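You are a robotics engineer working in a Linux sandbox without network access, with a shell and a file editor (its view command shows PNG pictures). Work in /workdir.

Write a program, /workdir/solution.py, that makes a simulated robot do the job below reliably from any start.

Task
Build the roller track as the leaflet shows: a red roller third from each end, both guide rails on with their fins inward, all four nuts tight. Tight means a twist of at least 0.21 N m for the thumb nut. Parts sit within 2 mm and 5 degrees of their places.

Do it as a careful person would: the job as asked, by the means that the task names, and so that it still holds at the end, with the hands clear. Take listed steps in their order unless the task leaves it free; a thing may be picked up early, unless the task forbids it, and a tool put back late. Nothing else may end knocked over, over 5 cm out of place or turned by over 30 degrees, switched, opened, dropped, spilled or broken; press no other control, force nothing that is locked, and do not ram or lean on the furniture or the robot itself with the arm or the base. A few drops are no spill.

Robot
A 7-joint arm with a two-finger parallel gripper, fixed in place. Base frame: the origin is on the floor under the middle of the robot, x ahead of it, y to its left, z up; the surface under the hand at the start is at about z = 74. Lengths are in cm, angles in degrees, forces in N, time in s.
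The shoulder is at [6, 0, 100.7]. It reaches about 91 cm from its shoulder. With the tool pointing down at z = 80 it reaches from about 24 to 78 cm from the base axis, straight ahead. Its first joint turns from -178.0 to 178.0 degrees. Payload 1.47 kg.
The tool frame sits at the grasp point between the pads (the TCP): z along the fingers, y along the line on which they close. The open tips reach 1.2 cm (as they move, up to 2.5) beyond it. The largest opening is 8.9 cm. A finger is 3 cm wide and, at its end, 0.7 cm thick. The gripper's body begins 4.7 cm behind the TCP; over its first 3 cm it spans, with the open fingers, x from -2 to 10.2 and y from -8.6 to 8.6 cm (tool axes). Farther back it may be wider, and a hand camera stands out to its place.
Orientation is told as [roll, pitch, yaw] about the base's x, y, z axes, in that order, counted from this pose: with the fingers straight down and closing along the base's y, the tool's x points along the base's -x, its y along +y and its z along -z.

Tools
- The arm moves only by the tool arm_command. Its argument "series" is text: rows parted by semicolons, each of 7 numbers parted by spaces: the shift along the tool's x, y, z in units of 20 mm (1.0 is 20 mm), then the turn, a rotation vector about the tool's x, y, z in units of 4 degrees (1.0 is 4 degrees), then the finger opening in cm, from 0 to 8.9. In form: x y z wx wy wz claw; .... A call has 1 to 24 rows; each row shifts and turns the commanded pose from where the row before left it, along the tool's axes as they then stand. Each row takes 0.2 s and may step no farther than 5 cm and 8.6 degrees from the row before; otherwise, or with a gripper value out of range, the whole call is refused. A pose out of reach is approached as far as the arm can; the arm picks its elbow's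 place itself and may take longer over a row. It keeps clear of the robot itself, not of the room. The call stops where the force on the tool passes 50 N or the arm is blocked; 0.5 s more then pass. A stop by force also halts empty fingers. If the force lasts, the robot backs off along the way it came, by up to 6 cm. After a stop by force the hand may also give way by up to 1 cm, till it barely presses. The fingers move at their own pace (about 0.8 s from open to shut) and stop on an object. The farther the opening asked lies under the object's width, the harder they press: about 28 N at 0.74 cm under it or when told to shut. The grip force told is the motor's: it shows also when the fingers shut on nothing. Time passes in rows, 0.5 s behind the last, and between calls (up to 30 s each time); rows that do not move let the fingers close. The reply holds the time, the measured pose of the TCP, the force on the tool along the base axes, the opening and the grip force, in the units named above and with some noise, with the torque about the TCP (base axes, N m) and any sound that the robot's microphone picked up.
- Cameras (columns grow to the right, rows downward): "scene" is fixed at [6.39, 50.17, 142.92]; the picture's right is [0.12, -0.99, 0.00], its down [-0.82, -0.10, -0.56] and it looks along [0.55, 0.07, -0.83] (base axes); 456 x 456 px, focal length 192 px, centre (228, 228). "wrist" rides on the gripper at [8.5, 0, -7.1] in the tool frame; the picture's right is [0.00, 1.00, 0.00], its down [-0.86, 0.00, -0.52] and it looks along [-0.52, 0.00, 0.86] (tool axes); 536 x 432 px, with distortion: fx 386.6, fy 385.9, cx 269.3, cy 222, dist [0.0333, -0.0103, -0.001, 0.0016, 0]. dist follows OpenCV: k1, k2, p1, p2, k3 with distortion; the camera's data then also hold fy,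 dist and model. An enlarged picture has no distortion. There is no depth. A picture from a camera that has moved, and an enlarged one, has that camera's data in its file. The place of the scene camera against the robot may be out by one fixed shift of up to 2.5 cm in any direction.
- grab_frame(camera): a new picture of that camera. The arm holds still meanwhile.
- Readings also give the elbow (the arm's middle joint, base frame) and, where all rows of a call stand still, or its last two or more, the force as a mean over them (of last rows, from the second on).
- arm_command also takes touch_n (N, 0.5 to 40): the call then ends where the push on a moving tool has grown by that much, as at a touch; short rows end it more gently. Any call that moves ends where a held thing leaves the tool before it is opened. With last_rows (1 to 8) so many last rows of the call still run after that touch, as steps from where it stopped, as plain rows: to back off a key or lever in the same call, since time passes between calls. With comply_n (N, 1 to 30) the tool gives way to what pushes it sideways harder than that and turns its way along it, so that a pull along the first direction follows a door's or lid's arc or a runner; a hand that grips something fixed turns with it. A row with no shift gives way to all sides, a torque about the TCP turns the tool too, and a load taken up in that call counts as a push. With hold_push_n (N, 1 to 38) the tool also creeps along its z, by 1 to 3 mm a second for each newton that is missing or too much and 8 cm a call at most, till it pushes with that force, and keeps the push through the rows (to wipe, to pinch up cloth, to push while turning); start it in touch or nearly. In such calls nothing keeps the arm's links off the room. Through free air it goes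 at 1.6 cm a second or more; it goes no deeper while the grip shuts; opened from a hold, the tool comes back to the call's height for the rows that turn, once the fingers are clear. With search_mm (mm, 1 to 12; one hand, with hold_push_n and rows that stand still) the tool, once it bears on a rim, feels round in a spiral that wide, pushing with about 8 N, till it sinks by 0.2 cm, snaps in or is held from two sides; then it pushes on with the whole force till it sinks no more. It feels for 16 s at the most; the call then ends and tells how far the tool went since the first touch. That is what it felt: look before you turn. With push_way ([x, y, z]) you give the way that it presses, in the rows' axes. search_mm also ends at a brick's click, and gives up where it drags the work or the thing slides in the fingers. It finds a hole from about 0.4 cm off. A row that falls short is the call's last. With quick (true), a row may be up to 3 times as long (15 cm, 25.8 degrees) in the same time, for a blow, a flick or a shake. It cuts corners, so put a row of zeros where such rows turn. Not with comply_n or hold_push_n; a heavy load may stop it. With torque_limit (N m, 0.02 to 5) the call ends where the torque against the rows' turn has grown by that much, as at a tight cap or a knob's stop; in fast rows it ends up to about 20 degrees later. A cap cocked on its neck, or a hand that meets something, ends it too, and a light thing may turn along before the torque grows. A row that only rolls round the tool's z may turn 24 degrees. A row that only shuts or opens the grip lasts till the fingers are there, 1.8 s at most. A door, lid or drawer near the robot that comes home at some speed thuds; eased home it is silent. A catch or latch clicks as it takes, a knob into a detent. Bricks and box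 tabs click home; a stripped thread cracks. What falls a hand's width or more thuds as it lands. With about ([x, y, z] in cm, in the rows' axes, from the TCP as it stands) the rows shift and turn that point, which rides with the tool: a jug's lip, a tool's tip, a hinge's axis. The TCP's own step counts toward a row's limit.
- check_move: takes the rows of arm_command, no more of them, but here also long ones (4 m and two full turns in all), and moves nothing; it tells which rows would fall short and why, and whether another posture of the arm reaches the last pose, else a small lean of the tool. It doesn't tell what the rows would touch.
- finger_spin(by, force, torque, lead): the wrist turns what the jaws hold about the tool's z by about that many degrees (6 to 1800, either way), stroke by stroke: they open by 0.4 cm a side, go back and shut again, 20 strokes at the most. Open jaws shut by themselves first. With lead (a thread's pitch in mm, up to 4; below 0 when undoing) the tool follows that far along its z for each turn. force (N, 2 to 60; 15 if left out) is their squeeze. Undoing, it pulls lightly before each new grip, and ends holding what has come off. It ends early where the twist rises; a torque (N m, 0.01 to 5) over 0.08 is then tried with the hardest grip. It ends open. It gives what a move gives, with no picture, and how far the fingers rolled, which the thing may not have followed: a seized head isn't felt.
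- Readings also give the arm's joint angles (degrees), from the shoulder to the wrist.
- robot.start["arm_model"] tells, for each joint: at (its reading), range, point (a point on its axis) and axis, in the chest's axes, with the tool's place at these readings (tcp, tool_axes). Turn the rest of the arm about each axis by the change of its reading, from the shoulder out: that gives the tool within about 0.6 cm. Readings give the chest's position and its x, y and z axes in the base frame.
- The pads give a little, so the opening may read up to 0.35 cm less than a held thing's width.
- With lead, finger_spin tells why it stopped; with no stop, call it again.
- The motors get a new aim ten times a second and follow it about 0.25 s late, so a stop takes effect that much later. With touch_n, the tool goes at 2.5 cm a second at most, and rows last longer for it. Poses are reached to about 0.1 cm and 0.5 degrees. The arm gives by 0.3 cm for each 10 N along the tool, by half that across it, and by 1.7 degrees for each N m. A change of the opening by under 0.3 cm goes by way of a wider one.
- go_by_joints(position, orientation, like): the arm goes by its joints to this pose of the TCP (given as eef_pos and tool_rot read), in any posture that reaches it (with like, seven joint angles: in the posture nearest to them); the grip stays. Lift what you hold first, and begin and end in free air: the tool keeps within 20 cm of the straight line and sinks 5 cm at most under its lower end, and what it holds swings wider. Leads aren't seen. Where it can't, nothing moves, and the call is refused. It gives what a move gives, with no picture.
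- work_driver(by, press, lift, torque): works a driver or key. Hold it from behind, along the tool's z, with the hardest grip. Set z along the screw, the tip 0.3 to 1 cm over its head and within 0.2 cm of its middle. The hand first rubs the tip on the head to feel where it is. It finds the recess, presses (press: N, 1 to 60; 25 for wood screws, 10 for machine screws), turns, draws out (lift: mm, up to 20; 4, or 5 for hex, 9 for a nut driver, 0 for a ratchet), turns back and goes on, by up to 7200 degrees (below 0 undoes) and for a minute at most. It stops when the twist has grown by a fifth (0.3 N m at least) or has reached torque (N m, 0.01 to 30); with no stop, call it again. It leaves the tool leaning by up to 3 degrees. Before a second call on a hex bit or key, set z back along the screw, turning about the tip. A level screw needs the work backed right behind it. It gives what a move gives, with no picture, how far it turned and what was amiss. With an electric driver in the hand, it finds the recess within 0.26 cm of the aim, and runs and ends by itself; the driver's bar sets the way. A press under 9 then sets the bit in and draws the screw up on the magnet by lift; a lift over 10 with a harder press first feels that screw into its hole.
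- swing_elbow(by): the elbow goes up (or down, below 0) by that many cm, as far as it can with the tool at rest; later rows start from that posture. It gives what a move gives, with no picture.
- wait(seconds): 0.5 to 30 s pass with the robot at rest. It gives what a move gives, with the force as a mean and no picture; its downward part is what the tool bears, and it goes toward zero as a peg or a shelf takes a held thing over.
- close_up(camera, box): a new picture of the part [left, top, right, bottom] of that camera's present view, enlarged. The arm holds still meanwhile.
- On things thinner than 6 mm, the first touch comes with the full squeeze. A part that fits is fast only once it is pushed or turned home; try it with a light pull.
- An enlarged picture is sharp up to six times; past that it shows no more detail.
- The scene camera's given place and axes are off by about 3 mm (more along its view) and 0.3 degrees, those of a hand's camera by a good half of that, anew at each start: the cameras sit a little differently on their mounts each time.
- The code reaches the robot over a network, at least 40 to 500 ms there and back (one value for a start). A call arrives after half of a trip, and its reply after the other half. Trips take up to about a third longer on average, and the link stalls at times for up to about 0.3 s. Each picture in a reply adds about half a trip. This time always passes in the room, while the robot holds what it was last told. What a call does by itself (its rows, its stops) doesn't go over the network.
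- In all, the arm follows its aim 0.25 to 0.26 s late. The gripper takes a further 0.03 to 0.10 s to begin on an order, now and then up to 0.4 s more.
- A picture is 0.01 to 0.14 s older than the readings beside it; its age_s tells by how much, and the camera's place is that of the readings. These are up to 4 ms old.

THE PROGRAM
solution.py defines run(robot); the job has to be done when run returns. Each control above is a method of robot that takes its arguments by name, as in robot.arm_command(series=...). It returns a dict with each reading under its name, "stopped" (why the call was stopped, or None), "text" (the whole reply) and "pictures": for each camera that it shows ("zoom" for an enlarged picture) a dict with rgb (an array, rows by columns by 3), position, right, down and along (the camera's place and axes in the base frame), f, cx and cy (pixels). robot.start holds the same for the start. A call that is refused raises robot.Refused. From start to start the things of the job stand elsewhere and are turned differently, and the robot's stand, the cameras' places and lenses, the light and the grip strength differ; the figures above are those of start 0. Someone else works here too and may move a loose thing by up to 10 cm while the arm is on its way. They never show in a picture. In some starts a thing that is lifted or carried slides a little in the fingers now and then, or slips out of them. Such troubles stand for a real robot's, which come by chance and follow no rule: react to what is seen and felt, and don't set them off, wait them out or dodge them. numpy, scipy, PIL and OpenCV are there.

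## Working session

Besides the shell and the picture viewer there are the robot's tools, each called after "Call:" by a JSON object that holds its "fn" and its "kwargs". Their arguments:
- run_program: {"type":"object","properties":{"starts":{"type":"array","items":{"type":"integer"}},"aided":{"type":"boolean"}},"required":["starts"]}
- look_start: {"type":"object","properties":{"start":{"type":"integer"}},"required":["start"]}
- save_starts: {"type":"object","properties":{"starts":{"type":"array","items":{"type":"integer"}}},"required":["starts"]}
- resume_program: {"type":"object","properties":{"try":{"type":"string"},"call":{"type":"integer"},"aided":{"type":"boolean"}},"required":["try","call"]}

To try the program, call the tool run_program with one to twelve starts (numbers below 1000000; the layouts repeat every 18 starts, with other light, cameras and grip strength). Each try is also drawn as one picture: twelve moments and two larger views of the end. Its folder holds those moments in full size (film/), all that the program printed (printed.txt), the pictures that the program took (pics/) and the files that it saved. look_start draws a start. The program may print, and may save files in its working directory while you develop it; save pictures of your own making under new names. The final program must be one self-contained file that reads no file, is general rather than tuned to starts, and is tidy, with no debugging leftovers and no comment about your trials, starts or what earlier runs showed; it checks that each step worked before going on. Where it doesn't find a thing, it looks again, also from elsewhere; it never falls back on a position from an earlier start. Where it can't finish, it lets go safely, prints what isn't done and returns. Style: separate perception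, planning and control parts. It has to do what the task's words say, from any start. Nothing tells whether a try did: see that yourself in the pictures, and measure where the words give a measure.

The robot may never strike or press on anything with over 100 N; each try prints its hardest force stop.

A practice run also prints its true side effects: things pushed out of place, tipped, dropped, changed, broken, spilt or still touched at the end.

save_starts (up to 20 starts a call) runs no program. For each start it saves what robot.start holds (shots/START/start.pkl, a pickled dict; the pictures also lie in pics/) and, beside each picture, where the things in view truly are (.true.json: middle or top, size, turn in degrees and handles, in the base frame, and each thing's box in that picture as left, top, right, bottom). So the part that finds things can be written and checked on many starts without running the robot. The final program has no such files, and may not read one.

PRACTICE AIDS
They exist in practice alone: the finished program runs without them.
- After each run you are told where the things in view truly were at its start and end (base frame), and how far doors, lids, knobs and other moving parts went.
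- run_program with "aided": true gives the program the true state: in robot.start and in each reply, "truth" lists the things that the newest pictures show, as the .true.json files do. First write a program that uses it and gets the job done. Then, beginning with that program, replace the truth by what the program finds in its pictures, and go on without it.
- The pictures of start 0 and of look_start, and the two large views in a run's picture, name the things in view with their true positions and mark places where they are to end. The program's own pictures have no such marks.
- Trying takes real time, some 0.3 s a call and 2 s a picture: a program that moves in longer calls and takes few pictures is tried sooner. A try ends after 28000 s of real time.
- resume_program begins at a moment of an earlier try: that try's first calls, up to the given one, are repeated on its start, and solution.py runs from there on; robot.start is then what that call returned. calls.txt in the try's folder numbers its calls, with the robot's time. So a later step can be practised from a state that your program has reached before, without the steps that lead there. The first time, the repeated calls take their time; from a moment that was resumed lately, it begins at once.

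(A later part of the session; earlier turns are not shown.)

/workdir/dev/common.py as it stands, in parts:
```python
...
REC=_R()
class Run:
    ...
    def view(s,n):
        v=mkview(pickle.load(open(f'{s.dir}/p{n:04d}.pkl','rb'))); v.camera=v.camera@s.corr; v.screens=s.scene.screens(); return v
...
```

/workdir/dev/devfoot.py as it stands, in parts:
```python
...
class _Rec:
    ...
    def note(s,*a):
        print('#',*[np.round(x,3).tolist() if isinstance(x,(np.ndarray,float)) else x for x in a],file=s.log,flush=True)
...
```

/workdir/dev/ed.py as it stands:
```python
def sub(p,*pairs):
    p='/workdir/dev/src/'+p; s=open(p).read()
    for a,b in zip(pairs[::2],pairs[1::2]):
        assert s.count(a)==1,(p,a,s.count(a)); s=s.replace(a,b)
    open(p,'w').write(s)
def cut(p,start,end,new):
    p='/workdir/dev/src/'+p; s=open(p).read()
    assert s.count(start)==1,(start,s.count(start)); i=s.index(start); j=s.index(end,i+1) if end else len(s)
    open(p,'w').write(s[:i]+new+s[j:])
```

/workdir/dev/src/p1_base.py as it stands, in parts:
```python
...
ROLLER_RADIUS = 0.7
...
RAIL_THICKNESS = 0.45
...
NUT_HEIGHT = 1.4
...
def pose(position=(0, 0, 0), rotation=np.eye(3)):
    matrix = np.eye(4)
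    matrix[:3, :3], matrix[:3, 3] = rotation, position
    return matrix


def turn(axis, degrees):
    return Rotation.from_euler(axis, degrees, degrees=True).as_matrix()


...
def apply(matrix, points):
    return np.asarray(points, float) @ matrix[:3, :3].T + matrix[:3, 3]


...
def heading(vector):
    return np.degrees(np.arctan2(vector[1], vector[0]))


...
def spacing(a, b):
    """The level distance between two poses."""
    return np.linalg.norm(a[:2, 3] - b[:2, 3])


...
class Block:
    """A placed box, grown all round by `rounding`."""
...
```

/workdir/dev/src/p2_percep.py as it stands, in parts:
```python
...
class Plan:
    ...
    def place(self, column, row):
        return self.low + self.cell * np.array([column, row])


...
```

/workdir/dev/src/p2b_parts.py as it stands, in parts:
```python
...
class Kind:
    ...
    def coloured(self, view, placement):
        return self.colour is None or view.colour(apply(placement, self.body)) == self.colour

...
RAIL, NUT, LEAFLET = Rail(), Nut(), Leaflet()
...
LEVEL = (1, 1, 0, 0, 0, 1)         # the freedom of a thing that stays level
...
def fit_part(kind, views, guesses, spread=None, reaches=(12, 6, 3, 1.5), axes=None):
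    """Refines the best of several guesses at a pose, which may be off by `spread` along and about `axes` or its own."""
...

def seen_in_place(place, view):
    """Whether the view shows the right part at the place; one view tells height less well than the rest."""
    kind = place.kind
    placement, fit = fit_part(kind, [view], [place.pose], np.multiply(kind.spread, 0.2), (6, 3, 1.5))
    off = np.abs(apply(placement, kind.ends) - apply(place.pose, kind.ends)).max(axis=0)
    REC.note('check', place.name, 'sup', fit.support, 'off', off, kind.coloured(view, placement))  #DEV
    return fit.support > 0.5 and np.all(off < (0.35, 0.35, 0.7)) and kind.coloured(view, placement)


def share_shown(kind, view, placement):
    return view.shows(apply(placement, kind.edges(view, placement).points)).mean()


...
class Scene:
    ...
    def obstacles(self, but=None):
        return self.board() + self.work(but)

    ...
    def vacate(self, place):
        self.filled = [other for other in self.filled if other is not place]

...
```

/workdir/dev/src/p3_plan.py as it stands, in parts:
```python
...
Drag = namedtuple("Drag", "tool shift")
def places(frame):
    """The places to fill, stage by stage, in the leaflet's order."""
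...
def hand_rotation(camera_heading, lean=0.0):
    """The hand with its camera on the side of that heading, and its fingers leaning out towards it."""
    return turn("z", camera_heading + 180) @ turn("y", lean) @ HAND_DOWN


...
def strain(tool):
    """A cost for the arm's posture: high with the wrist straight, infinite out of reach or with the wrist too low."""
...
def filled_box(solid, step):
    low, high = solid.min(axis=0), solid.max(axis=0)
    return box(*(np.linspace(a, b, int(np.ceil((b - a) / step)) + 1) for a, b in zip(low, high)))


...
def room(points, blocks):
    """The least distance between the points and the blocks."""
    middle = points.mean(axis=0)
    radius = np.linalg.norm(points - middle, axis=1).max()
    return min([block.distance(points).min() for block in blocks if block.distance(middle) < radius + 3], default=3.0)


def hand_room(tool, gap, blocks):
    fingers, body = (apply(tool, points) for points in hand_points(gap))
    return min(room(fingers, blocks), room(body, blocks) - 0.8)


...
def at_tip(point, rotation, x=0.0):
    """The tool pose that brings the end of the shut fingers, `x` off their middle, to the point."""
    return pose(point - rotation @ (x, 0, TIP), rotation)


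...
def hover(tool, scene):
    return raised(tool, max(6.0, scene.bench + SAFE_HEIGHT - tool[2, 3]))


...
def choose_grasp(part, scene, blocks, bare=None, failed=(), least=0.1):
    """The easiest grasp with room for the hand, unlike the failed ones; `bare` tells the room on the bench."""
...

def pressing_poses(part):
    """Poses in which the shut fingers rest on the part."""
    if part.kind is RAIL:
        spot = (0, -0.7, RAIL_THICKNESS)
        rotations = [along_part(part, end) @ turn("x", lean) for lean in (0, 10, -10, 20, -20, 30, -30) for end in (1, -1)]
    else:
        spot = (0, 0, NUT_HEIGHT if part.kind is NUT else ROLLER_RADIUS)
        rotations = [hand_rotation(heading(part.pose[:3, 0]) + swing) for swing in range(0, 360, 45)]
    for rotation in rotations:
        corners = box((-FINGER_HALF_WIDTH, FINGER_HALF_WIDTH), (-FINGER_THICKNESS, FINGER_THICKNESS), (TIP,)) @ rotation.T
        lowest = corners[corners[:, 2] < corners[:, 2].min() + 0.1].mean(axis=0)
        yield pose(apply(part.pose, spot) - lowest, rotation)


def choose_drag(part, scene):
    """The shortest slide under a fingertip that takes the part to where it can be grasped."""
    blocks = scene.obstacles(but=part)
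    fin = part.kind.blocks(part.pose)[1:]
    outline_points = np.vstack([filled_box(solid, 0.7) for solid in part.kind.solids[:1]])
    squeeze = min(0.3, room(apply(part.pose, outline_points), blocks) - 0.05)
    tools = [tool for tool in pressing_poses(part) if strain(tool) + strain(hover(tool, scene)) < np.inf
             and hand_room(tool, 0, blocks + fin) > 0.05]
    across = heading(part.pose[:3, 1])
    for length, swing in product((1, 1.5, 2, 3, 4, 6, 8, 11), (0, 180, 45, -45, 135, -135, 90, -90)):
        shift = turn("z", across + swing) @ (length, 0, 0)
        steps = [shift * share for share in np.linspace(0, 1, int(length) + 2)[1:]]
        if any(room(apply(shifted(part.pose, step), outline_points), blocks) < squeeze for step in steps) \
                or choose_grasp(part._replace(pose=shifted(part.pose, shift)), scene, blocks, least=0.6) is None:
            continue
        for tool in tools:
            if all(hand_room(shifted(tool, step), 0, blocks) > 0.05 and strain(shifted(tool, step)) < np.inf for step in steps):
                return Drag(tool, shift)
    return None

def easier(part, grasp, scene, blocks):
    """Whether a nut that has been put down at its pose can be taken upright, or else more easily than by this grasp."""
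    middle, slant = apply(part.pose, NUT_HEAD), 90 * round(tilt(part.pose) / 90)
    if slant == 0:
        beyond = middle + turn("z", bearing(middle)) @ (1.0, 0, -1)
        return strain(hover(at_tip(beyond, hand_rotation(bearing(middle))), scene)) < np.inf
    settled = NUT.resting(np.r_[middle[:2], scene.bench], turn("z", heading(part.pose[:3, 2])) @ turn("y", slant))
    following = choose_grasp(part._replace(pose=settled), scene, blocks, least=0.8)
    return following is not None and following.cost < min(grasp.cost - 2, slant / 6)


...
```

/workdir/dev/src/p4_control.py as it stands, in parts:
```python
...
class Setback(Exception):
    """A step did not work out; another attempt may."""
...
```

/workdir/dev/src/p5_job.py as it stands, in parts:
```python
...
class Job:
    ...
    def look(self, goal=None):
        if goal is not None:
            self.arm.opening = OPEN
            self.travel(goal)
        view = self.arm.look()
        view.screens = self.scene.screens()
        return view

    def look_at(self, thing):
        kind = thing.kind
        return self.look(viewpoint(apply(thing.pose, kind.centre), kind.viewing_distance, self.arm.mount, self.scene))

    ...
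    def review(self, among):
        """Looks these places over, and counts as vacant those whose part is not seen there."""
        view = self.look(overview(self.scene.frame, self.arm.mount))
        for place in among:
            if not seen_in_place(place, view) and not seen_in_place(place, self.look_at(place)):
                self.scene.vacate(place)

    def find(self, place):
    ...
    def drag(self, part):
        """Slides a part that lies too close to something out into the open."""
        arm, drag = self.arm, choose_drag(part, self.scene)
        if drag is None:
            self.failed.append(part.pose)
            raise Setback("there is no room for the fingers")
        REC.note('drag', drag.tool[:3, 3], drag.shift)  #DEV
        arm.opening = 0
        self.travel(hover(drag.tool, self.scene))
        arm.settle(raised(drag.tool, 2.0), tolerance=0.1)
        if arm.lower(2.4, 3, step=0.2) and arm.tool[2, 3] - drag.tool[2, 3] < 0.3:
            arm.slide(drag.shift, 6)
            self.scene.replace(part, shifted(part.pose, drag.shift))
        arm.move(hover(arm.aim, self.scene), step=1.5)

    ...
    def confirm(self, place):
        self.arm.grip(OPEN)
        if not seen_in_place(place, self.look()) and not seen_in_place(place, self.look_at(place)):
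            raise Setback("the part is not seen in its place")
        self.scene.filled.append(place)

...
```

View /workdir/dev/v.png

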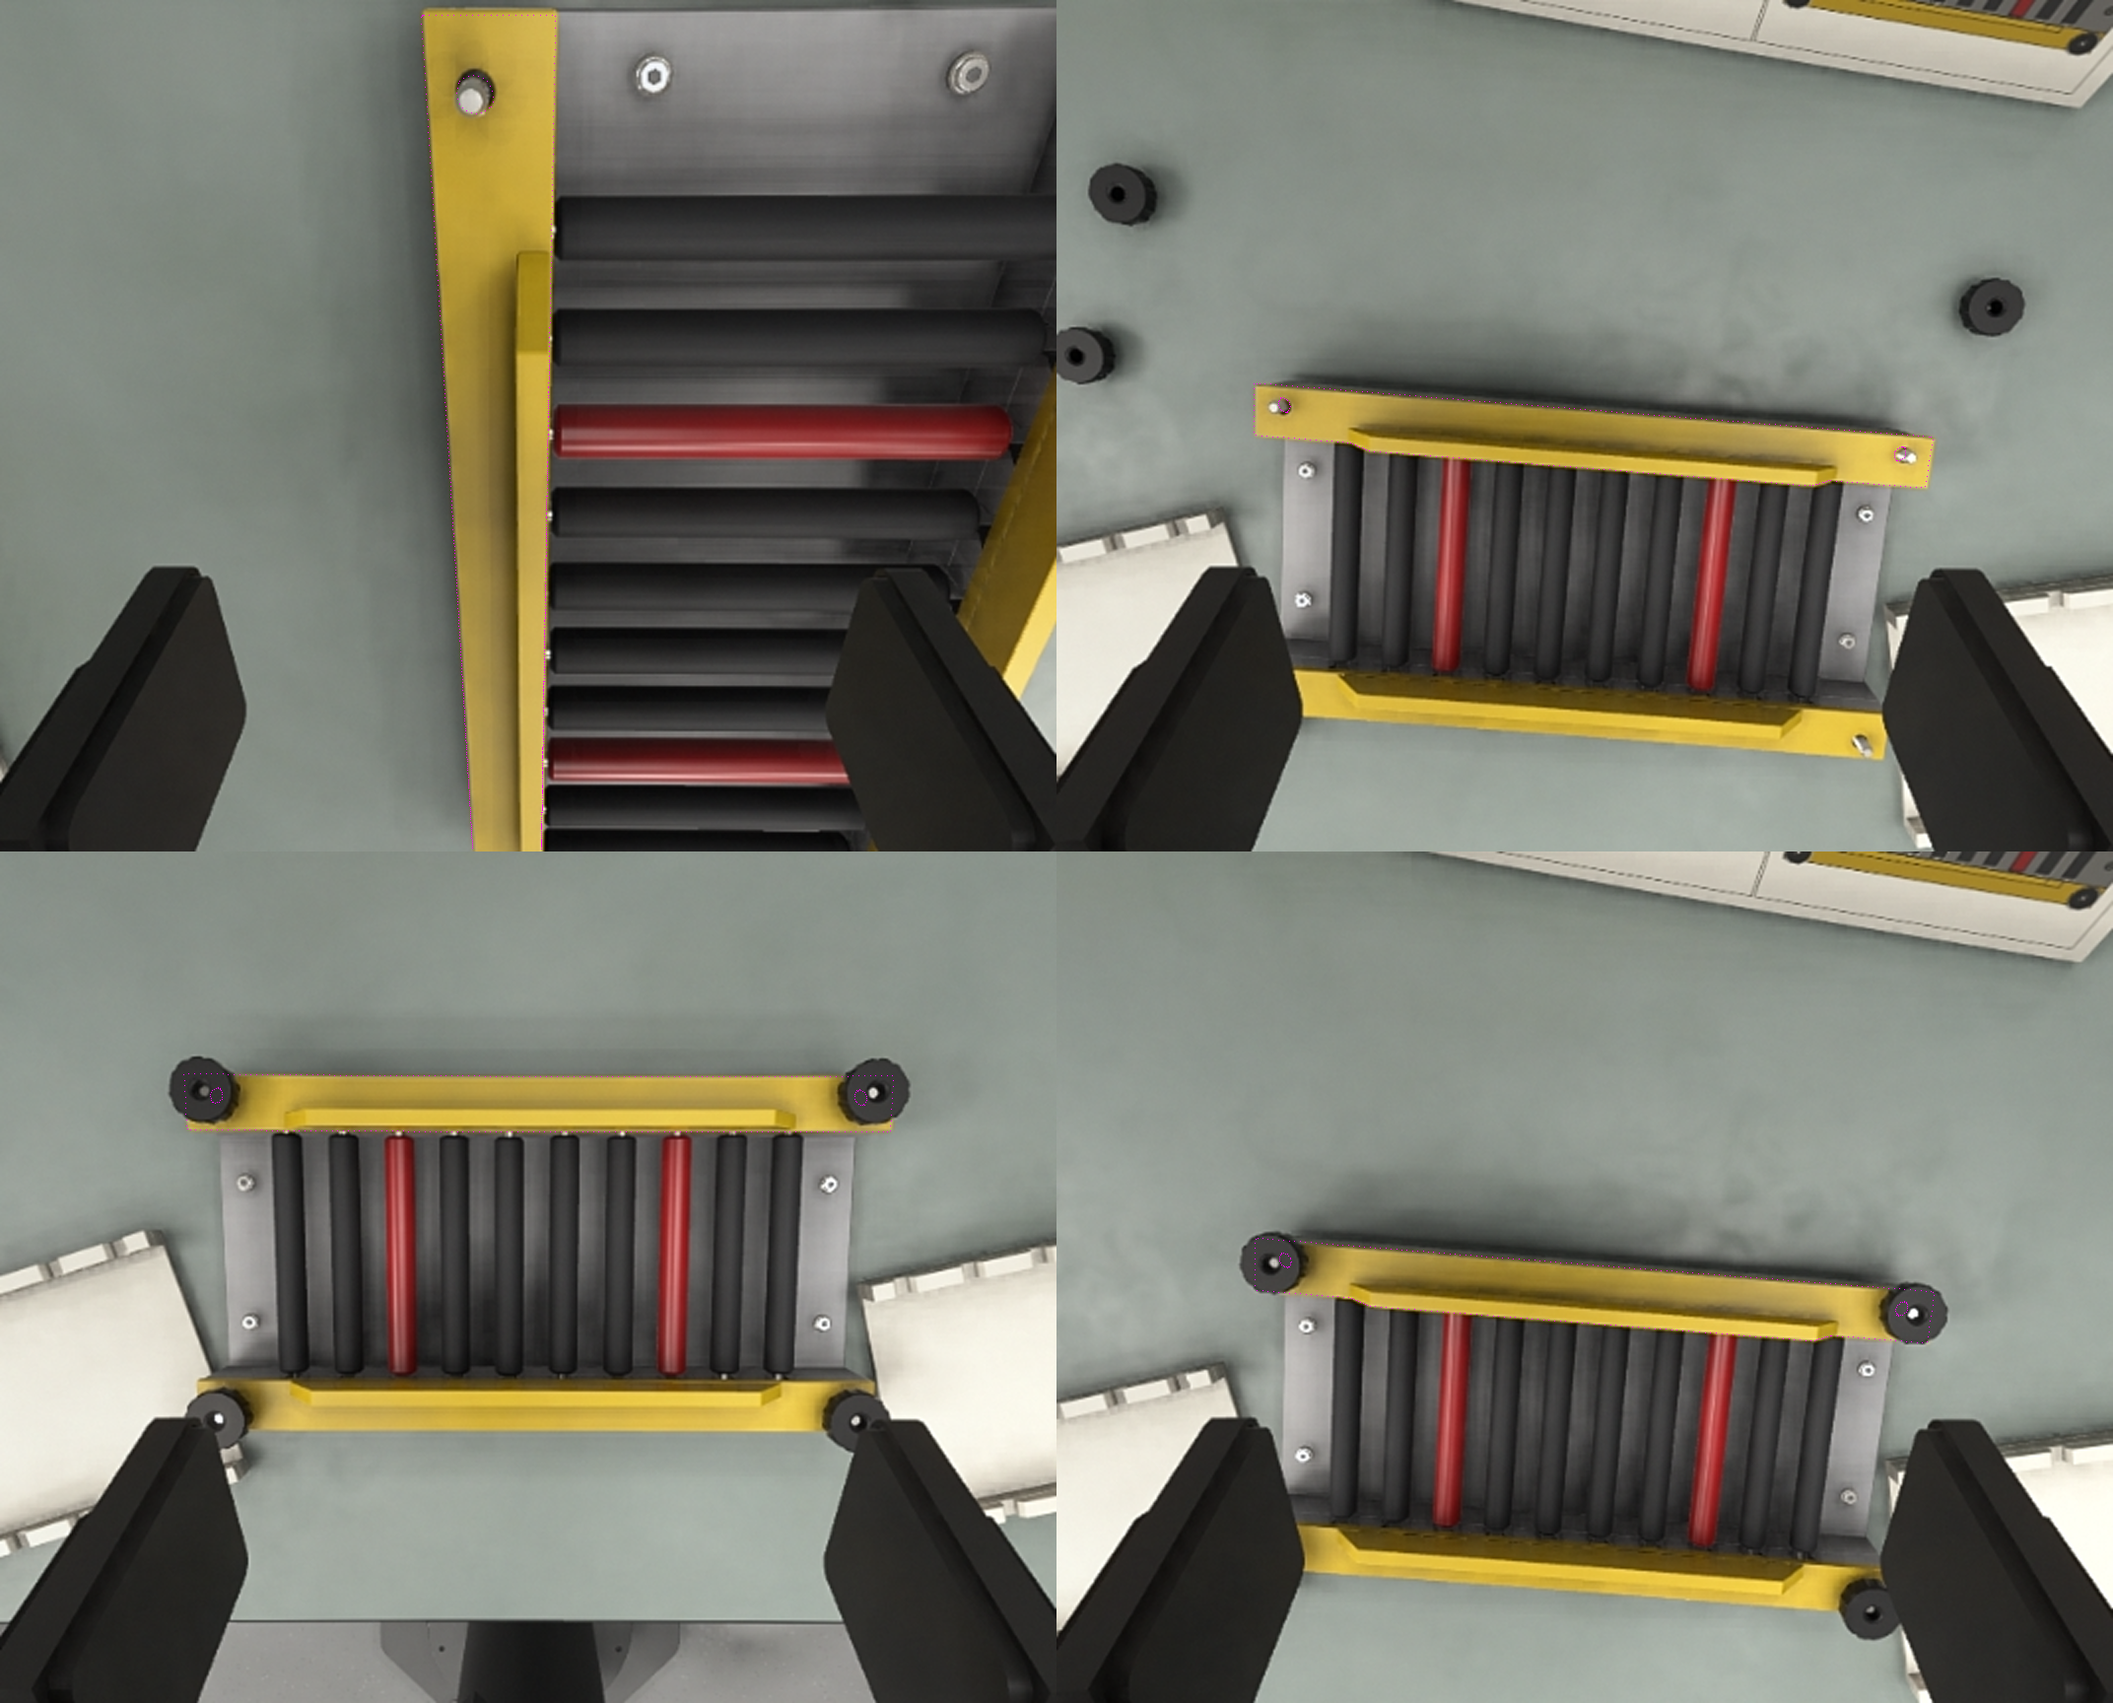

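```bash
cd /workdir/dev; cat > t1.py <<'E'
from common import *
REC.on=False
cases={'016_start0':((240,242),(381,385)),'016_start1':((241,243),(383,387)),'016_start9':((268,270),(396,400)),'016_start17':((452,454),(622,626))}
def chk(views,p,spread):
    q,fit=fit_part(RAIL,views,[p],spread,(6,3,1.5))
    return round(fit.support,2),np.abs(apply(q,RAIL.ends)-apply(p,RAIL.ends)).max(0).round(2).tolist()
for run,prs in cases.items():
    R=Run(run); near,far=places(R.frame)[2]
    for k,pr in enumerate(prs):
        vs=[R.view(n) for n in pr]
        if k:
            for v in vs: v.screens=v.screens+[b for pl in places(R.frame)[3] for b in [Block(pl.pose,(-.8,.8),(-.8,.8),(0.5,1.4),0)]]
        for name,p in (('ok',far.pose),('endA',far.pose@pose((0,0,-.7),turn('y',2.77))),('endB',far.pose@pose((0,0,-.7),turn('y',-2.77)))):
            if k and name!='ok': continue
            print(run,pr,name,'level',[chk([v],p,np.multiply(RAIL.spread,0.2)*LEVEL) for v in vs],'two',chk(vs,p,np.multiply(RAIL.spread,.2)))
E
python3 t1.py
```

```text
016_start0 (240, 242) ok level [(np.float64(0.89), [0.05, 0.17, 0.0]), (np.float64(0.73), [0.11, 0.1, 0.0])] two (np.float64(0.96), [0.08, 0.08, 0.24])
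016_start0 (240, 242) endA level [(np.float64(0.72), [0.06, 0.24, 0.01]), (np.float64(0.62), [0.14, 0.23, 0.01])] two (np.float64(0.96), [0.08, 0.09, 1.62])
016_start0 (240, 242) endB level [(np.float64(0.75), [0.19, 0.08, 0.0]), (np.float64(0.65), [0.08, 0.07, 0.0])] two (np.float64(0.96), [0.09, 0.08, 1.58])
016_start0 (381, 385) ok level [(np.float64(0.98), [0.04, 0.02, 0.0]), (np.float64(0.66), [0.28, 0.29, 0.0])] two (np.float64(0.9), [0.06, 0.04, 0.26])
016_start1 (241, 243) ok level [(np.float64(0.93), [0.07, 0.05, 0.0]), (np.float64(0.77), [0.1, 0.06, 0.0])] two (np.float64(0.94), [0.07, 0.02, 0.25])
016_start1 (241, 243) endA level [(np.float64(0.74), [0.19, 0.11, 0.0]), (np.float64(0.6), [0.18, 0.19, 0.01])] two (np.float64(0.94), [0.08, 0.01, 1.47])
016_start1 (241, 243) endB level [(np.float64(0.93), [0.2, 0.19, 0.0]), (np.float64(0.64), [0.03, 0.03, 0.0])] two (np.float64(0.95), [0.08, 0.01, 1.63])
016_start1 (383, 387) ok level [(np.float64(0.98), [0.08, 0.05, 0.0]), (np.float64(0.58), [0.32, 0.3, 0.0])] two (np.float64(0.89), [0.1, 0.07, 0.32])
016_start9 (268, 270) ok level [(np.float64(1.0), [0.02, 0.02, 0.0]), (np.float64(0.66), [0.1, 0.03, 0.0])] two (np.float64(0.96), [0.02, 0.03, 0.17])
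016_start9 (268, 270) endA level [(np.float64(0.76), [0.17, 0.17, 0.0]), (np.float64(0.57), [0.15, 0.09, 0.0])] two (np.float64(0.97), [0.03, 0.05, 1.53])
016_start9 (268, 270) endB level [(np.float64(0.75), [0.15, 0.19, 0.0]), (np.float64(0.61), [0.08, 0.14, 0.0])] two (np.float64(0.95), [0.04, 0.03, 1.54])
016_start9 (396, 400) ok level [(np.float64(0.98), [0.09, 0.03, 0.0]), (np.float64(0.57), [0.34, 0.43, 0.0])] two (np.float64(0.89), [0.08, 0.03, 0.23])
016_start17 (452, 454) ok level [(np.float64(0.8), [0.03, 0.02, 0.0]), (np.float64(0.61), [0.12, 0.04, 0.0])] two (np.float64(0.95), [0.08, 0.04, 0.23])
016_start17 (452, 454) endA level [(np.float64(0.71), [0.22, 0.16, 0.0]), (np.float64(0.61), [0.12, 0.14, 0.01])] two (np.float64(0.95), [0.06, 0.05, 1.54])
016_start17 (452, 454) endB level [(np.float64(0.94), [0.15, 0.15, 0.0]), (np.float64(0.61), [0.12, 0.09, 0.0])] two (np.float64(0.95), [0.06, 0.05, 1.62])
016_start17 (622, 626) ok level [(np.float64(0.96), [0.14, 0.04, 0.0]), (np.float64(0.55), [0.33, 0.27, 0.0])] two (np.float64(0.89), [0.04, 0.07, 0.44])
```

```bash
cd /workdir/dev; cat > t1.py <<'E'
from common import *
REC.on=False
cases={'016_start0':((381,385),(381,383)),'016_start1':((383,387),(383,385)),'016_start9':((396,400),(396,398)),'016_start17':((622,626),(622,624))}
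def chk(views,p,spread):
    q,fit=fit_part(RAIL,views,[p],spread,(6,3,1.5))
    return round(float(fit.support),2),np.abs(apply(q,RAIL.ends)-apply(p,RAIL.ends)).max(0).round(2).tolist()
for run,prs in cases.items():
    R=Run(run); near,far=places(R.frame)[2]
    for pl,pr in zip((far,near),prs):
        vs=[R.view(n) for n in pr]; p=pl.pose
        print(run,pl.name,'level',chk(vs[:1],p,np.multiply(RAIL.spread,0.2)*LEVEL),'level2',chk(vs,p,np.multiply(RAIL.spread,0.2)*LEVEL),'two',chk(vs,p,np.multiply(RAIL.spread,.2)))
E
python3 t1.py
```

```text
016_start0 far guide rail level (0.75, [0.09, 0.06, 0.0]) level2 (0.61, [0.11, 0.08, 0.0]) two (0.73, [0.06, 0.04, 0.26])
016_start0 near guide rail level (0.92, [0.03, 0.08, 0.0]) level2 (0.8, [0.01, 0.07, 0.0]) two (0.78, [0.09, 0.06, 0.26])
016_start1 far guide rail level (0.76, [0.08, 0.05, 0.0]) level2 (0.59, [0.1, 0.05, 0.0]) two (0.73, [0.09, 0.05, 0.3])
016_start1 near guide rail level (0.89, [0.06, 0.12, 0.0]) level2 (0.81, [0.06, 0.12, 0.0]) two (0.82, [0.06, 0.08, 0.21])
016_start9 far guide rail level (0.75, [0.08, 0.04, 0.0]) level2 (0.59, [0.05, 0.06, 0.0]) two (0.72, [0.08, 0.04, 0.23])
016_start9 near guide rail level (0.94, [0.03, 0.06, 0.0]) level2 (0.82, [0.02, 0.05, 0.0]) two (0.83, [0.05, 0.1, 0.29])
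016_start17 far guide rail level (0.74, [0.14, 0.04, 0.0]) level2 (0.58, [0.14, 0.04, 0.0]) two (0.72, [0.04, 0.07, 0.44])
016_start17 near guide rail level (0.9, [0.13, 0.12, 0.0]) level2 (0.82, [0.12, 0.15, 0.0]) two (0.81, [0.12, 0.23, 0.39])
```

```bash
cd /workdir/dev; cp -r src src_bak2; cat > t2.py <<'E'
exec(open('ed.py').read())
cut('p2b_parts.py','def seen_in_place(','def share_shown(','''def seen_in_place(place, views):
    """Whether the views show the right part at the place; they tell its height less well than the rest."""
    kind = place.kind
    placement, fit = fit_part(kind, views, [place.pose], np.multiply(kind.spread, 0.2), (6, 3, 1.5))
    off = np.abs(apply(placement, kind.ends) - apply(place.pose, kind.ends)).max(axis=0)
    REC.note('check', place.name, len(views), 'sup', fit.support, 'off', off, kind.coloured(views[-1], placement))  #DEV
    return fit.support > 0.5 and np.all(off < (0.35, 0.35, 0.75)) and kind.coloured(views[-1], placement)


''')
sub('p5_job.py','''            if not seen_in_place(place, view) and not seen_in_place(place, self.look_at(place)):
                self.scene.vacate(place)
''','''            if not self.in_place(place, view):
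                self.scene.vacate(place)

    def in_place(self, place, view):
        """Whether the view, or failing that a second one with it, shows the part in place; a rail takes two."""
        if place.kind is not RAIL and seen_in_place(place, [view]):
            return True
        return seen_in_place(place, [view, self.look_at(place)])
''','''        if not seen_in_place(place, self.look()) and not seen_in_place(place, self.look_at(place)):
''','''        if not self.in_place(place, self.look()):
''')
E
python3 t2.py; cat t_plan.py; ls survey | head -50; awk '/===== far guide rail 0/{f=1} f{print} /===== near left nut 0/{exit}' ../runs/016_start17/log.txt | tail -42 | cut -c1-200
```

```text
from common import *
K={k.name:k for k in (RED_ROLLER,BLACK_ROLLER,RAIL,NUT)}
for i in eval(sys.argv[1]):
    f,l,parts=pickle.load(open(f'survey/scene{i}.pkl','rb')); S=Scene(f); S.leaflet=l
    S.parts=[Part(K[n],p,s) for n,p,s in parts if s>.85 or n=='rail' and s>.62]
    out=[]; t0=time.time()
    for kind in (RED_ROLLER,BLACK_ROLLER,RAIL,NUT):
        for p in sorted(S.loose(kind),key=lambda p:spacing(p.pose,f)*(-1 if kind is RAIL else 1)):
            g=choose_grasp(p,S,S.obstacles(but=p))
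            if g is None:
                d=choose_drag(p,S); out.append(f'{kind.name}:DRAG {None if d is None else (f[:3,:3].T@d.shift).round(1)} {None if d is None else round(tilt(d.tool@pose(rotation=HAND_DOWN)))}')
            elif kind not in ROLLERS or g.cost>1.6:
                out.append(f'{kind.name[:4]} r{spacing(p.pose,pose(SHOULDER)):.0f} lean{tilt(g.tool@pose(rotation=HAND_DOWN)):.0f} tw{twist(g.tool):.0f} room{hand_room(g.tool,g.opening,S.obstacles(but=p)):.1f} c{g.cost:.1f};')
            S.forget(p)
    print(i,*out,round(time.time()-t0,1),flush=True)
0.pkl
1.pkl
10.pkl
11.pkl
12.pkl
13.pkl
14.pkl
15.pkl
16.pkl
17.pkl
2.pkl
3.pkl
4.pkl
5.pkl
6.pkl
7.pkl
8.pkl
9.pkl
scene0.pkl
scene1.pkl
scene10.pkl
scene11.pkl
scene12.pkl
scene13.pkl
scene14.pkl
scene15.pkl
scene16.pkl
scene17.pkl
scene2.pkl
scene3.pkl
scene4.pkl
scene5.pkl
scene6.pkl
scene7.pkl
scene8.pkl
scene9.pkl
430 arm_co 12 {'hold_push_n': 6} t 1006.5 [53.31, 50.06, 76.92] [0.1, 0.0, -45.4] F [-1.4, -2.4, 7.6] T [-0.09, 0.07, -0.01] g 0.0 19.4 J [31, 62, 29, 60, -29, 64, -76]  
431 arm_co 6  t 1008.6 [53.34, 49.99, 84.12] [0.0, 0.0, -45.3] F [0.1, -0.1, -0.1] T [-0.02, -0.02, -0.04] g 0.0 19.4 J [31, 57, 30, 58, -27, 72, -77]  
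432 arm_co 16  t 1013.4 [52.85, 49.6, 99.97] [0.2, 22.0, -133.4] F [-0.6, -0.1, 0.3] T [-0.01, 0.0, -0.01] g 8.89 0.0 J [31, 26, 20, 86, -13, 48, 7]  {'mean force': [0.37, -0.17, -0.11]}
433 grab_frame {'camera': 'wrist'} 
# hint [52.871, 49.511, 74.033] 0.756 [([52.8, 49.5, 74.0], 0.98)]
434 arm_co 16  t 1020.5 [57.7, 43.07, 83.99] [0.0, 0.2, 136.0] F [-0.2, 0.2, -0.6] T [0.01, 0.0, 0.03] g 8.89 0.1 J [39, 48, 2, 67, -2, 65, 85]  {'mean force': [-0.09, 0.15, -0.25]}
435 grab_frame {'camera': 'wrist'} 
# refit [52.845, 49.503, 74.158] tilt 2.679 dev 0.137
# grasp [57.796, 43.1, 77.233] tw -83.95 lean 0.0 1.9 0.435 None
436 arm_co 5  t 1023.7 [57.7, 43.07, 84.0] [0.0, 0.2, 136.0] F [1.0, 0.0, -0.2] T [0.01, -0.01, -0.03] g 1.89 0.0 J [39, 48, 2, 67, -2, 65, 85]  {'mean force': [-0.04, 0.07, -0.1]}
437 arm_co 4  t 1025.3 [58.06, 43.06, 78.85] [0.0, 0.2, 136.0] F [1.2, 0.7, -0.4] T [0.03, 0.01, 0.0] g 1.89 0.0 J [39, 53, 2, 68, -2, 59, 84]  
438 arm_co 2  t 1026.6 [57.89, 43.02, 79.01] [-0.1, 0.2, 136.0] F [0.3, 0.4, 0.7] T [-0.01, -0.01, 0.01] g 1.89 0.1 J [39, 52, 2, 68, -2, 59, 84]  
439 arm_co 5 {'touch_n': 4} t 1028.4 [57.6, 43.04, 77.18] [0.0, 0.2, 136.0] F [-0.1, -0.1, -0.2] T [0.01, -0.02, -0.02] g 1.89 0.0 J [39, 53, 2, 70, -2, 57, 85]  
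440 arm_co 1  t 1029.8 [57.61, 43.04, 77.22] [0.0, 0.1, 135.5] F [0.5, 0.5, 1.1] T [0.02, -0.02, -0.03] g 0.73 25.0 J [39, 53, 1, 70, -2, 57, 85]  {'mean force': [0.06, 0.03, -0.07]}
441 arm_co 10  t 1032.7 [55.75, 37.41, 84.11] [0.1, 0.2, 135.2] F [0.6, 0.1, -1.4] T [-0.1, -0.1, 0.02] g 0.66 25.4 J [36, 37, 1, 86, -1, 57, 82]  {'mean force': [-0.03, -0.1, -1.3]}
442 grab_frame {'camera': 'wrist'} 
# held rail [-7.99, -1.098, 3.174] was [-7.914, -1.1, 3.174] sup 1.0
#    free [-7.983, -1.053, 2.924] rot [-0.0, -0.41, -0.017] sup 1.0 dev 0.361
443 arm_co 2  t 1034.9 [55.74, 37.29, 82.45] [0.1, 0.2, 135.2] F [0.0, -0.7, -1.8] T [-0.09, -0.1, 0.01] g 0.66 24.7 J [36, 38, 1, 87, -1, 55, 82]  
444 arm_co 2  t 1036.2 [55.84, 37.44, 82.53] [0.1, 0.2, 135.2] F [0.3, -0.4, -1.9] T [-0.16, -0.06, -0.01] g 0.66 25.1 J [36, 38, 1, 87, -1, 55, 82]  
445 arm_co 2  t 1037.5 [55.8, 37.5, 82.69] [-0.1, 0.0, 134.7] F [0.2, -0.7, -2.5] T [-0.12, -0.11, 0.01] g 0.66 25.0 J [36, 38, 1, 87, -1, 55, 83]  
446 arm_co 2  t 1038.7 [55.8, 37.5, 82.69] [-0.1, 0.0, 134.7] F [-1.0, 0.4, -2.3] T [-0.15, -0.1, 0.03] g 0.66 24.7 J [36, 38, 1, 87, -1, 55, 83]  
447 arm_co 2  t 1039.9 [55.8, 37.49, 82.63] [-0.1, 0.0, 134.7] F [0.2, -0.7, -1.9] T [-0.1, -0.04, -0.02] g 0.66 24.4 J [36, 38, 1, 87, -1, 55, 83]  
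# miss [[-14.487, 0.02, 1.8], [14.513, -0.091, 1.851]]
448 arm_co 15 {'touch_n': 4} t 1043.6 [55.8, 37.48, 81.09] [0.0, -0.5, 134.7] F [0.1, -1.0, 1.6] T [0.15, 0.14, 0.19] g 0.66 25.0 J [36, 39, 1, 87, 0, 54, 82] stopped in row 14: the force on the tool 
# height 0.354 [[-14.466, 0.033, 0.202], [14.538, 1.421, 0.506]]
449 arm_co 1  t 1044.8 [55.81, 37.53, 81.11] [0.1, 0.1, 134.8] F [0.0, 0.8, -0.8] T [0.01, -0.03, -0.01] g 1.42 0.0 J [36, 40, 1, 87, -1, 54, 83]  {'mean force': [0.44, -0.05, 0.01]}
450 arm_co 4  t 1046.4 [55.72, 37.32, 87.04] [0.1, 0.1, 134.8] F [1.0, 0.8, -0.5] T [0.01, -0.01, -0.03] g 1.42 0.1 J [36, 35, 1, 85, -1, 61, 82]  
451 arm_co 1  t 1048.1 [55.73, 37.35, 87.06] [0.1, 0.1, 134.8] F [1.0, 0.4, -0.1] T [0.01, -0.01, -0.02] g 8.89 0.0 J [36, 35, 1, 85, -1, 61, 82]  {'mean force': [0.25, 0.07, -0.03]}
452 grab_frame {'camera': 'wrist'} 
# check far guide rail sup 1.0 off [0.017, 0.088, 0.927] True
453 arm_co 16  t 1052.8 [50.83, 44.15, 103.82] [0.7, 22.2, -135.2] F [-0.7, 0.0, 0.7] T [0.0, 0.01, -0.02] g 8.89 0.0 J [30, 14, 16, 97, -6, 48, 4]  {'mean force': [0.06, -0.03, -0.06]}
454 grab_frame {'camera': 'wrist'} 
# check far guide rail sup 0.919 off [0.083, 0.075, 0.314] True
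455 arm_co 7  t 1055.5 [44.2, 37.48, 102.96] [0.8, 24.7, -134.7] F [0.6, 0.6, 0.6] T [0.01, 0.01, 0.01] g 8.89 0.2 J [28, -6, 16, 122, 2, 39, -2]  {'mean force': [-0.26, -0.27, -0.41]}
456 grab_frame {'camera': 'wrist'} 
# check near guide rail sup 0.984 off [0.029, 0.27, 0.815] True
457 arm_co 6  t 1058.0 [41.34, 34.25, 103.64] [0.4, 22.1, -135.4] F [0.9, -0.4, 0.2] T [0.0, -0.02, 0.0] g 8.89 0.0 J [28, -14, 15, 127, 5, 44, -4]  {'mean force': [-0.19, -0.14, 0.29]}
458 grab_frame {'camera': 'wrist'} 
# check near guide rail sup 0.935 off [0.107, 0.147, 0.088] True
# check far guide rail sup 0.967 off [0.042, 0.032, 0.381] True
# ===== near left nut 0
```

```bash
cd /workdir/dev; cat > t2.py <<'E'
exec(open('ed.py').read())
cut('p3_plan.py','def pressing_poses(','def easier(','''def pressing_poses(part):
    """Upright poses in which the shut fingers rest on the part: on a rail, behind its fin or beyond it."""
    if part.kind is RAIL:
        spots = [(x, y, RAIL_THICKNESS) for x, y in ((0, -0.62), (-13.2, 0.3), (13.2, 0.3), (-13.2, 0.9), (13.2, 0.9))]
    else:
        spots = [(0, 0, NUT_HEIGHT if part.kind is NUT else ROLLER_RADIUS)]
    for spot, swing in product(spots, range(0, 360, 180 if part.kind is RAIL else 45)):
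        yield at_tip(apply(part.pose, spot), hand_rotation(heading(part.pose[:3, 0]) + swing))


def choose_drag(part, scene, failed=()):
    """The shortest slide under the fingertips that takes the part to where it can be grasped."""
    blocks = scene.obstacles(but=part)
    body = filled_box(part.kind.solids[0], 0.7)
    squeeze = min(0.3, room(apply(part.pose, body), blocks) - 0.05)
    tools = [tool for tool in pressing_poses(part)
             if strain(tool) + strain(hover(tool, scene)) < np.inf and hand_room(tool, 0, blocks) > 0.05]
    tools.sort(key=lambda tool: sum(spacing(tool, other) < 1.5 for other in failed))
    for length, swing in product((1, 1.5, 2, 3, 4, 6, 8, 11), (0, 180, 45, -45, 135, -135, 90, -90)):
        shift = turn("z", heading(part.pose[:3, 1]) + swing) @ (length, 0, 0)
        steps = [shift * share for share in np.linspace(0, 1, int(length) + 2)[1:]]
        if any(room(apply(shifted(part.pose, step), body), blocks) < squeeze for step in steps) \\
                or choose_grasp(part._replace(pose=shifted(part.pose, shift)), scene, blocks, least=0.6) is None:
            continue
        for tool in tools:
            if all(hand_room(stop, 0, blocks) > 0.05 and strain(stop) < np.inf
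                   for stop in (shifted(tool, step) for step in steps)):
                return Drag(tool, shift)
    return None


''')
sub('p5_job.py','''choose_drag(part, self.scene)
        if drag is None:
            self.failed.append(part.pose)
            raise Setback("there is no room for the fingers")
''','''choose_drag(part, self.scene, self.failed)
        self.failed.append(part.pose if drag is None else drag.tool)
        if drag is None:
            raise Setback("there is no room for the fingers")
''')
E
python3 t2.py; timeout 550 python3 t_plan.py 'range(18)' | cut -c1-330
```

```text
0 rail r68 lean0 tw81 room3.2 c0.4; rail r63 lean0 tw-87 room0.4 c1.3; nut r67 lean0 tw-0 room1.6 c0.0; nut r66 lean0 tw0 room3.8 c0.0; nut r73 lean10 tw0 room3.0 c4.2; nut r77 lean20 tw0 room2.4 c5.5; 0.4
1 rail r68 lean0 tw-83 room1.4 c0.4; rail r65 lean0 tw-82 room2.1 c0.4; nut r36 lean0 tw0 room1.8 c0.0; nut r65 lean0 tw0 room3.5 c0.0; nut r83 lean50 tw-40 room0.8 c10.0; nut r76 lean15 tw0 room2.2 c4.9; 0.3
2 rail r57 lean0 tw-77 room2.9 c0.4; rail r51 lean11 tw-68 room1.2 c0.3; nut r48 lean0 tw0 room3.0 c0.0; nut r52 lean0 tw0 room1.1 c0.0; nut r55 lean0 tw0 room1.9 c0.0; nut r71 lean5 tw-0 room2.2 c3.6; 0.2
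3 rail r63 lean0 tw-68 room3.0 c0.3; rail:DRAG [0. 1. 0.] 0 nut r70 lean0 tw-0 room3.0 c0.0; nut r69 lean0 tw70 room0.7 c0.3; nut r64 lean0 tw0 room2.2 c0.0; nut r75 lean15 tw0 room2.2 c4.9; 0.3
4 rail r72 lean6 tw94 room3.0 c1.5; rail r64 lean0 tw-81 room1.9 c0.4; nut r66 lean0 tw0 room2.0 c0.0; nut r65 lean0 tw0 room0.9 c0.0; nut r66 lean0 tw0 room2.2 c0.0; nut r74 lean15 tw0 room2.2 c4.9; 0.2
5 rail r65 lean0 tw68 room3.0 c0.3; rail r60 lean0 tw-95 room0.7 c0.9; nut r58 lean0 tw-0 room3.0 c0.0; nut r70 lean5 tw-0 room3.1 c3.6; nut r75 lean15 tw0 room2.2 c4.9; 0.2
6 rail r64 lean0 tw75 room3.0 c0.4; rail r56 lean0 tw-80 room0.5 c0.9; nut r61 lean0 tw0 room3.0 c0.0; nut r63 lean0 tw0 room3.0 c0.0; nut r69 lean0 tw0 room3.0 c0.0; nut r49 lean0 tw0 room2.2 c0.0; 0.3
7 rail r72 lean6 tw87 room4.0 c1.5; rail:DRAG [0.  1.5 0. ] 0 nut r66 lean0 tw-0 room3.0 c0.0; nut r71 lean5 tw0 room3.0 c3.6; nut r79 lean25 tw0 room3.0 c6.1; nut r68 lean0 tw0 room2.2 c0.0; 0.4
8 rail r70 lean6 tw-82 room2.7 c1.4; rail r64 lean0 tw-78 room2.0 c0.4; nut r64 lean0 tw0 room2.0 c0.0; nut r65 lean0 tw0 room3.2 c0.0; nut:DRAG None None nut r78 lean20 tw-0 room2.9 c5.5; nut r83 lean35 tw-0 room2.2 c7.4; 0.7
9 rail r66 lean0 tw-92 room3.0 c0.5; rail:DRAG [0.1 1.  0. ] 0 nut r55 lean0 tw0 room3.1 c0.0; nut r61 lean0 tw0 room3.0 c0.0; nut r70 lean0 tw0 room1.6 c0.0; nut r69 lean0 tw0 room2.2 c0.0; 0.3
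10 rail r69 lean0 tw85 room3.2 c0.4; rail r62 lean0 tw75 room0.7 c0.4; nut r64 lean0 tw0 room3.7 c0.0; nut r66 lean0 tw0 room3.0 c0.0; nut r64 lean0 tw0 room2.2 c0.0; nut r74 lean15 tw0 room2.2 c4.9; 0.3
11 rail r74 lean12 tw-83 room3.3 c2.4; rail r70 lean0 tw94 room0.8 c0.5; nut r45 lean0 tw0 room1.9 c0.0; nut:DRAG None None nut r67 lean0 tw0 room3.0 c0.0; nut r78 lean20 tw0 room3.0 c5.5; nut r79 lean25 tw-0 room2.2 c6.1; nut r85 lean45 tw-20 room2.2 c8.7; 1.1
12 rail r68 lean1 tw-87 room0.2 c1.9; rail r69 lean0 tw-86 room3.0 c0.5; rail r62 lean12 tw-74 room0.2 c4.2; nut r65 lean0 tw0 room3.0 c0.0; nut r69 lean0 tw0 room3.0 c0.0; nut r70 lean0 tw0 room3.0 c0.0; nut r60 lean0 tw0 room2.2 c0.0; 0.3
13 rail r65 lean0 tw-76 room4.0 c0.4; rail r60 lean0 tw-74 room1.6 c0.3; nut r33 lean0 tw0 room3.1 c0.0; nut r63 lean0 tw-0 room3.0 c0.0; nut r70 lean0 tw0 room3.0 c0.0; nut r78 lean20 tw0 room3.0 c5.5; 0.3
14 rail r72 lean6 tw-92 room2.5 c1.5; rail r67 lean0 tw86 room0.4 c1.6; nut r75 lean15 tw0 room3.0 c4.9; nut r71 lean5 tw0 room3.0 c3.6; nut r68 lean0 tw0 room2.2 c0.0; nut r83 lean35 tw0 room2.2 c7.4; 0.3
15 blac r44 lean0 tw86 room0.1 c2.2; blac r49 lean0 tw65 room0.4 c1.6; rail r65 lean0 tw-79 room2.5 c0.4; rail r60 lean18 tw-75 room0.8 c0.7; nut r56 lean0 tw50 room0.7 c0.2; nut r68 lean0 tw0 room3.0 c0.0; nut r64 lean0 tw0 room2.2 c0.0; nut r74 lean10 tw0 room2.2 c4.2; 0.3
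16 red  r46 lean0 tw18 room0.6 c1.7; rail r69 lean6 tw81 room1.8 c1.4; rail r64 lean0 tw-73 room1.6 c0.3; nut r37 lean0 tw0 room3.1 c0.0; nut r66 lean0 tw0 room3.1 c0.0; nut r69 lean0 tw0 room3.0 c0.0; nut r79 lean25 tw0 room2.2 c6.1; nut r85 lean45 tw-10 room2.2 c9.2; 0.3
17 rail r72 lean6 tw-84 room3.0 c1.4; rail:DRAG [0. 2. 0.] 0 nut r41 lean0 tw0 room3.1 c0.0; nut r73 lean10 tw0 room4.9 c4.2; nut r74 lean15 tw-0 room3.0 c4.9; nut r76 lean15 tw0 room2.2 c4.9; 0.5
```

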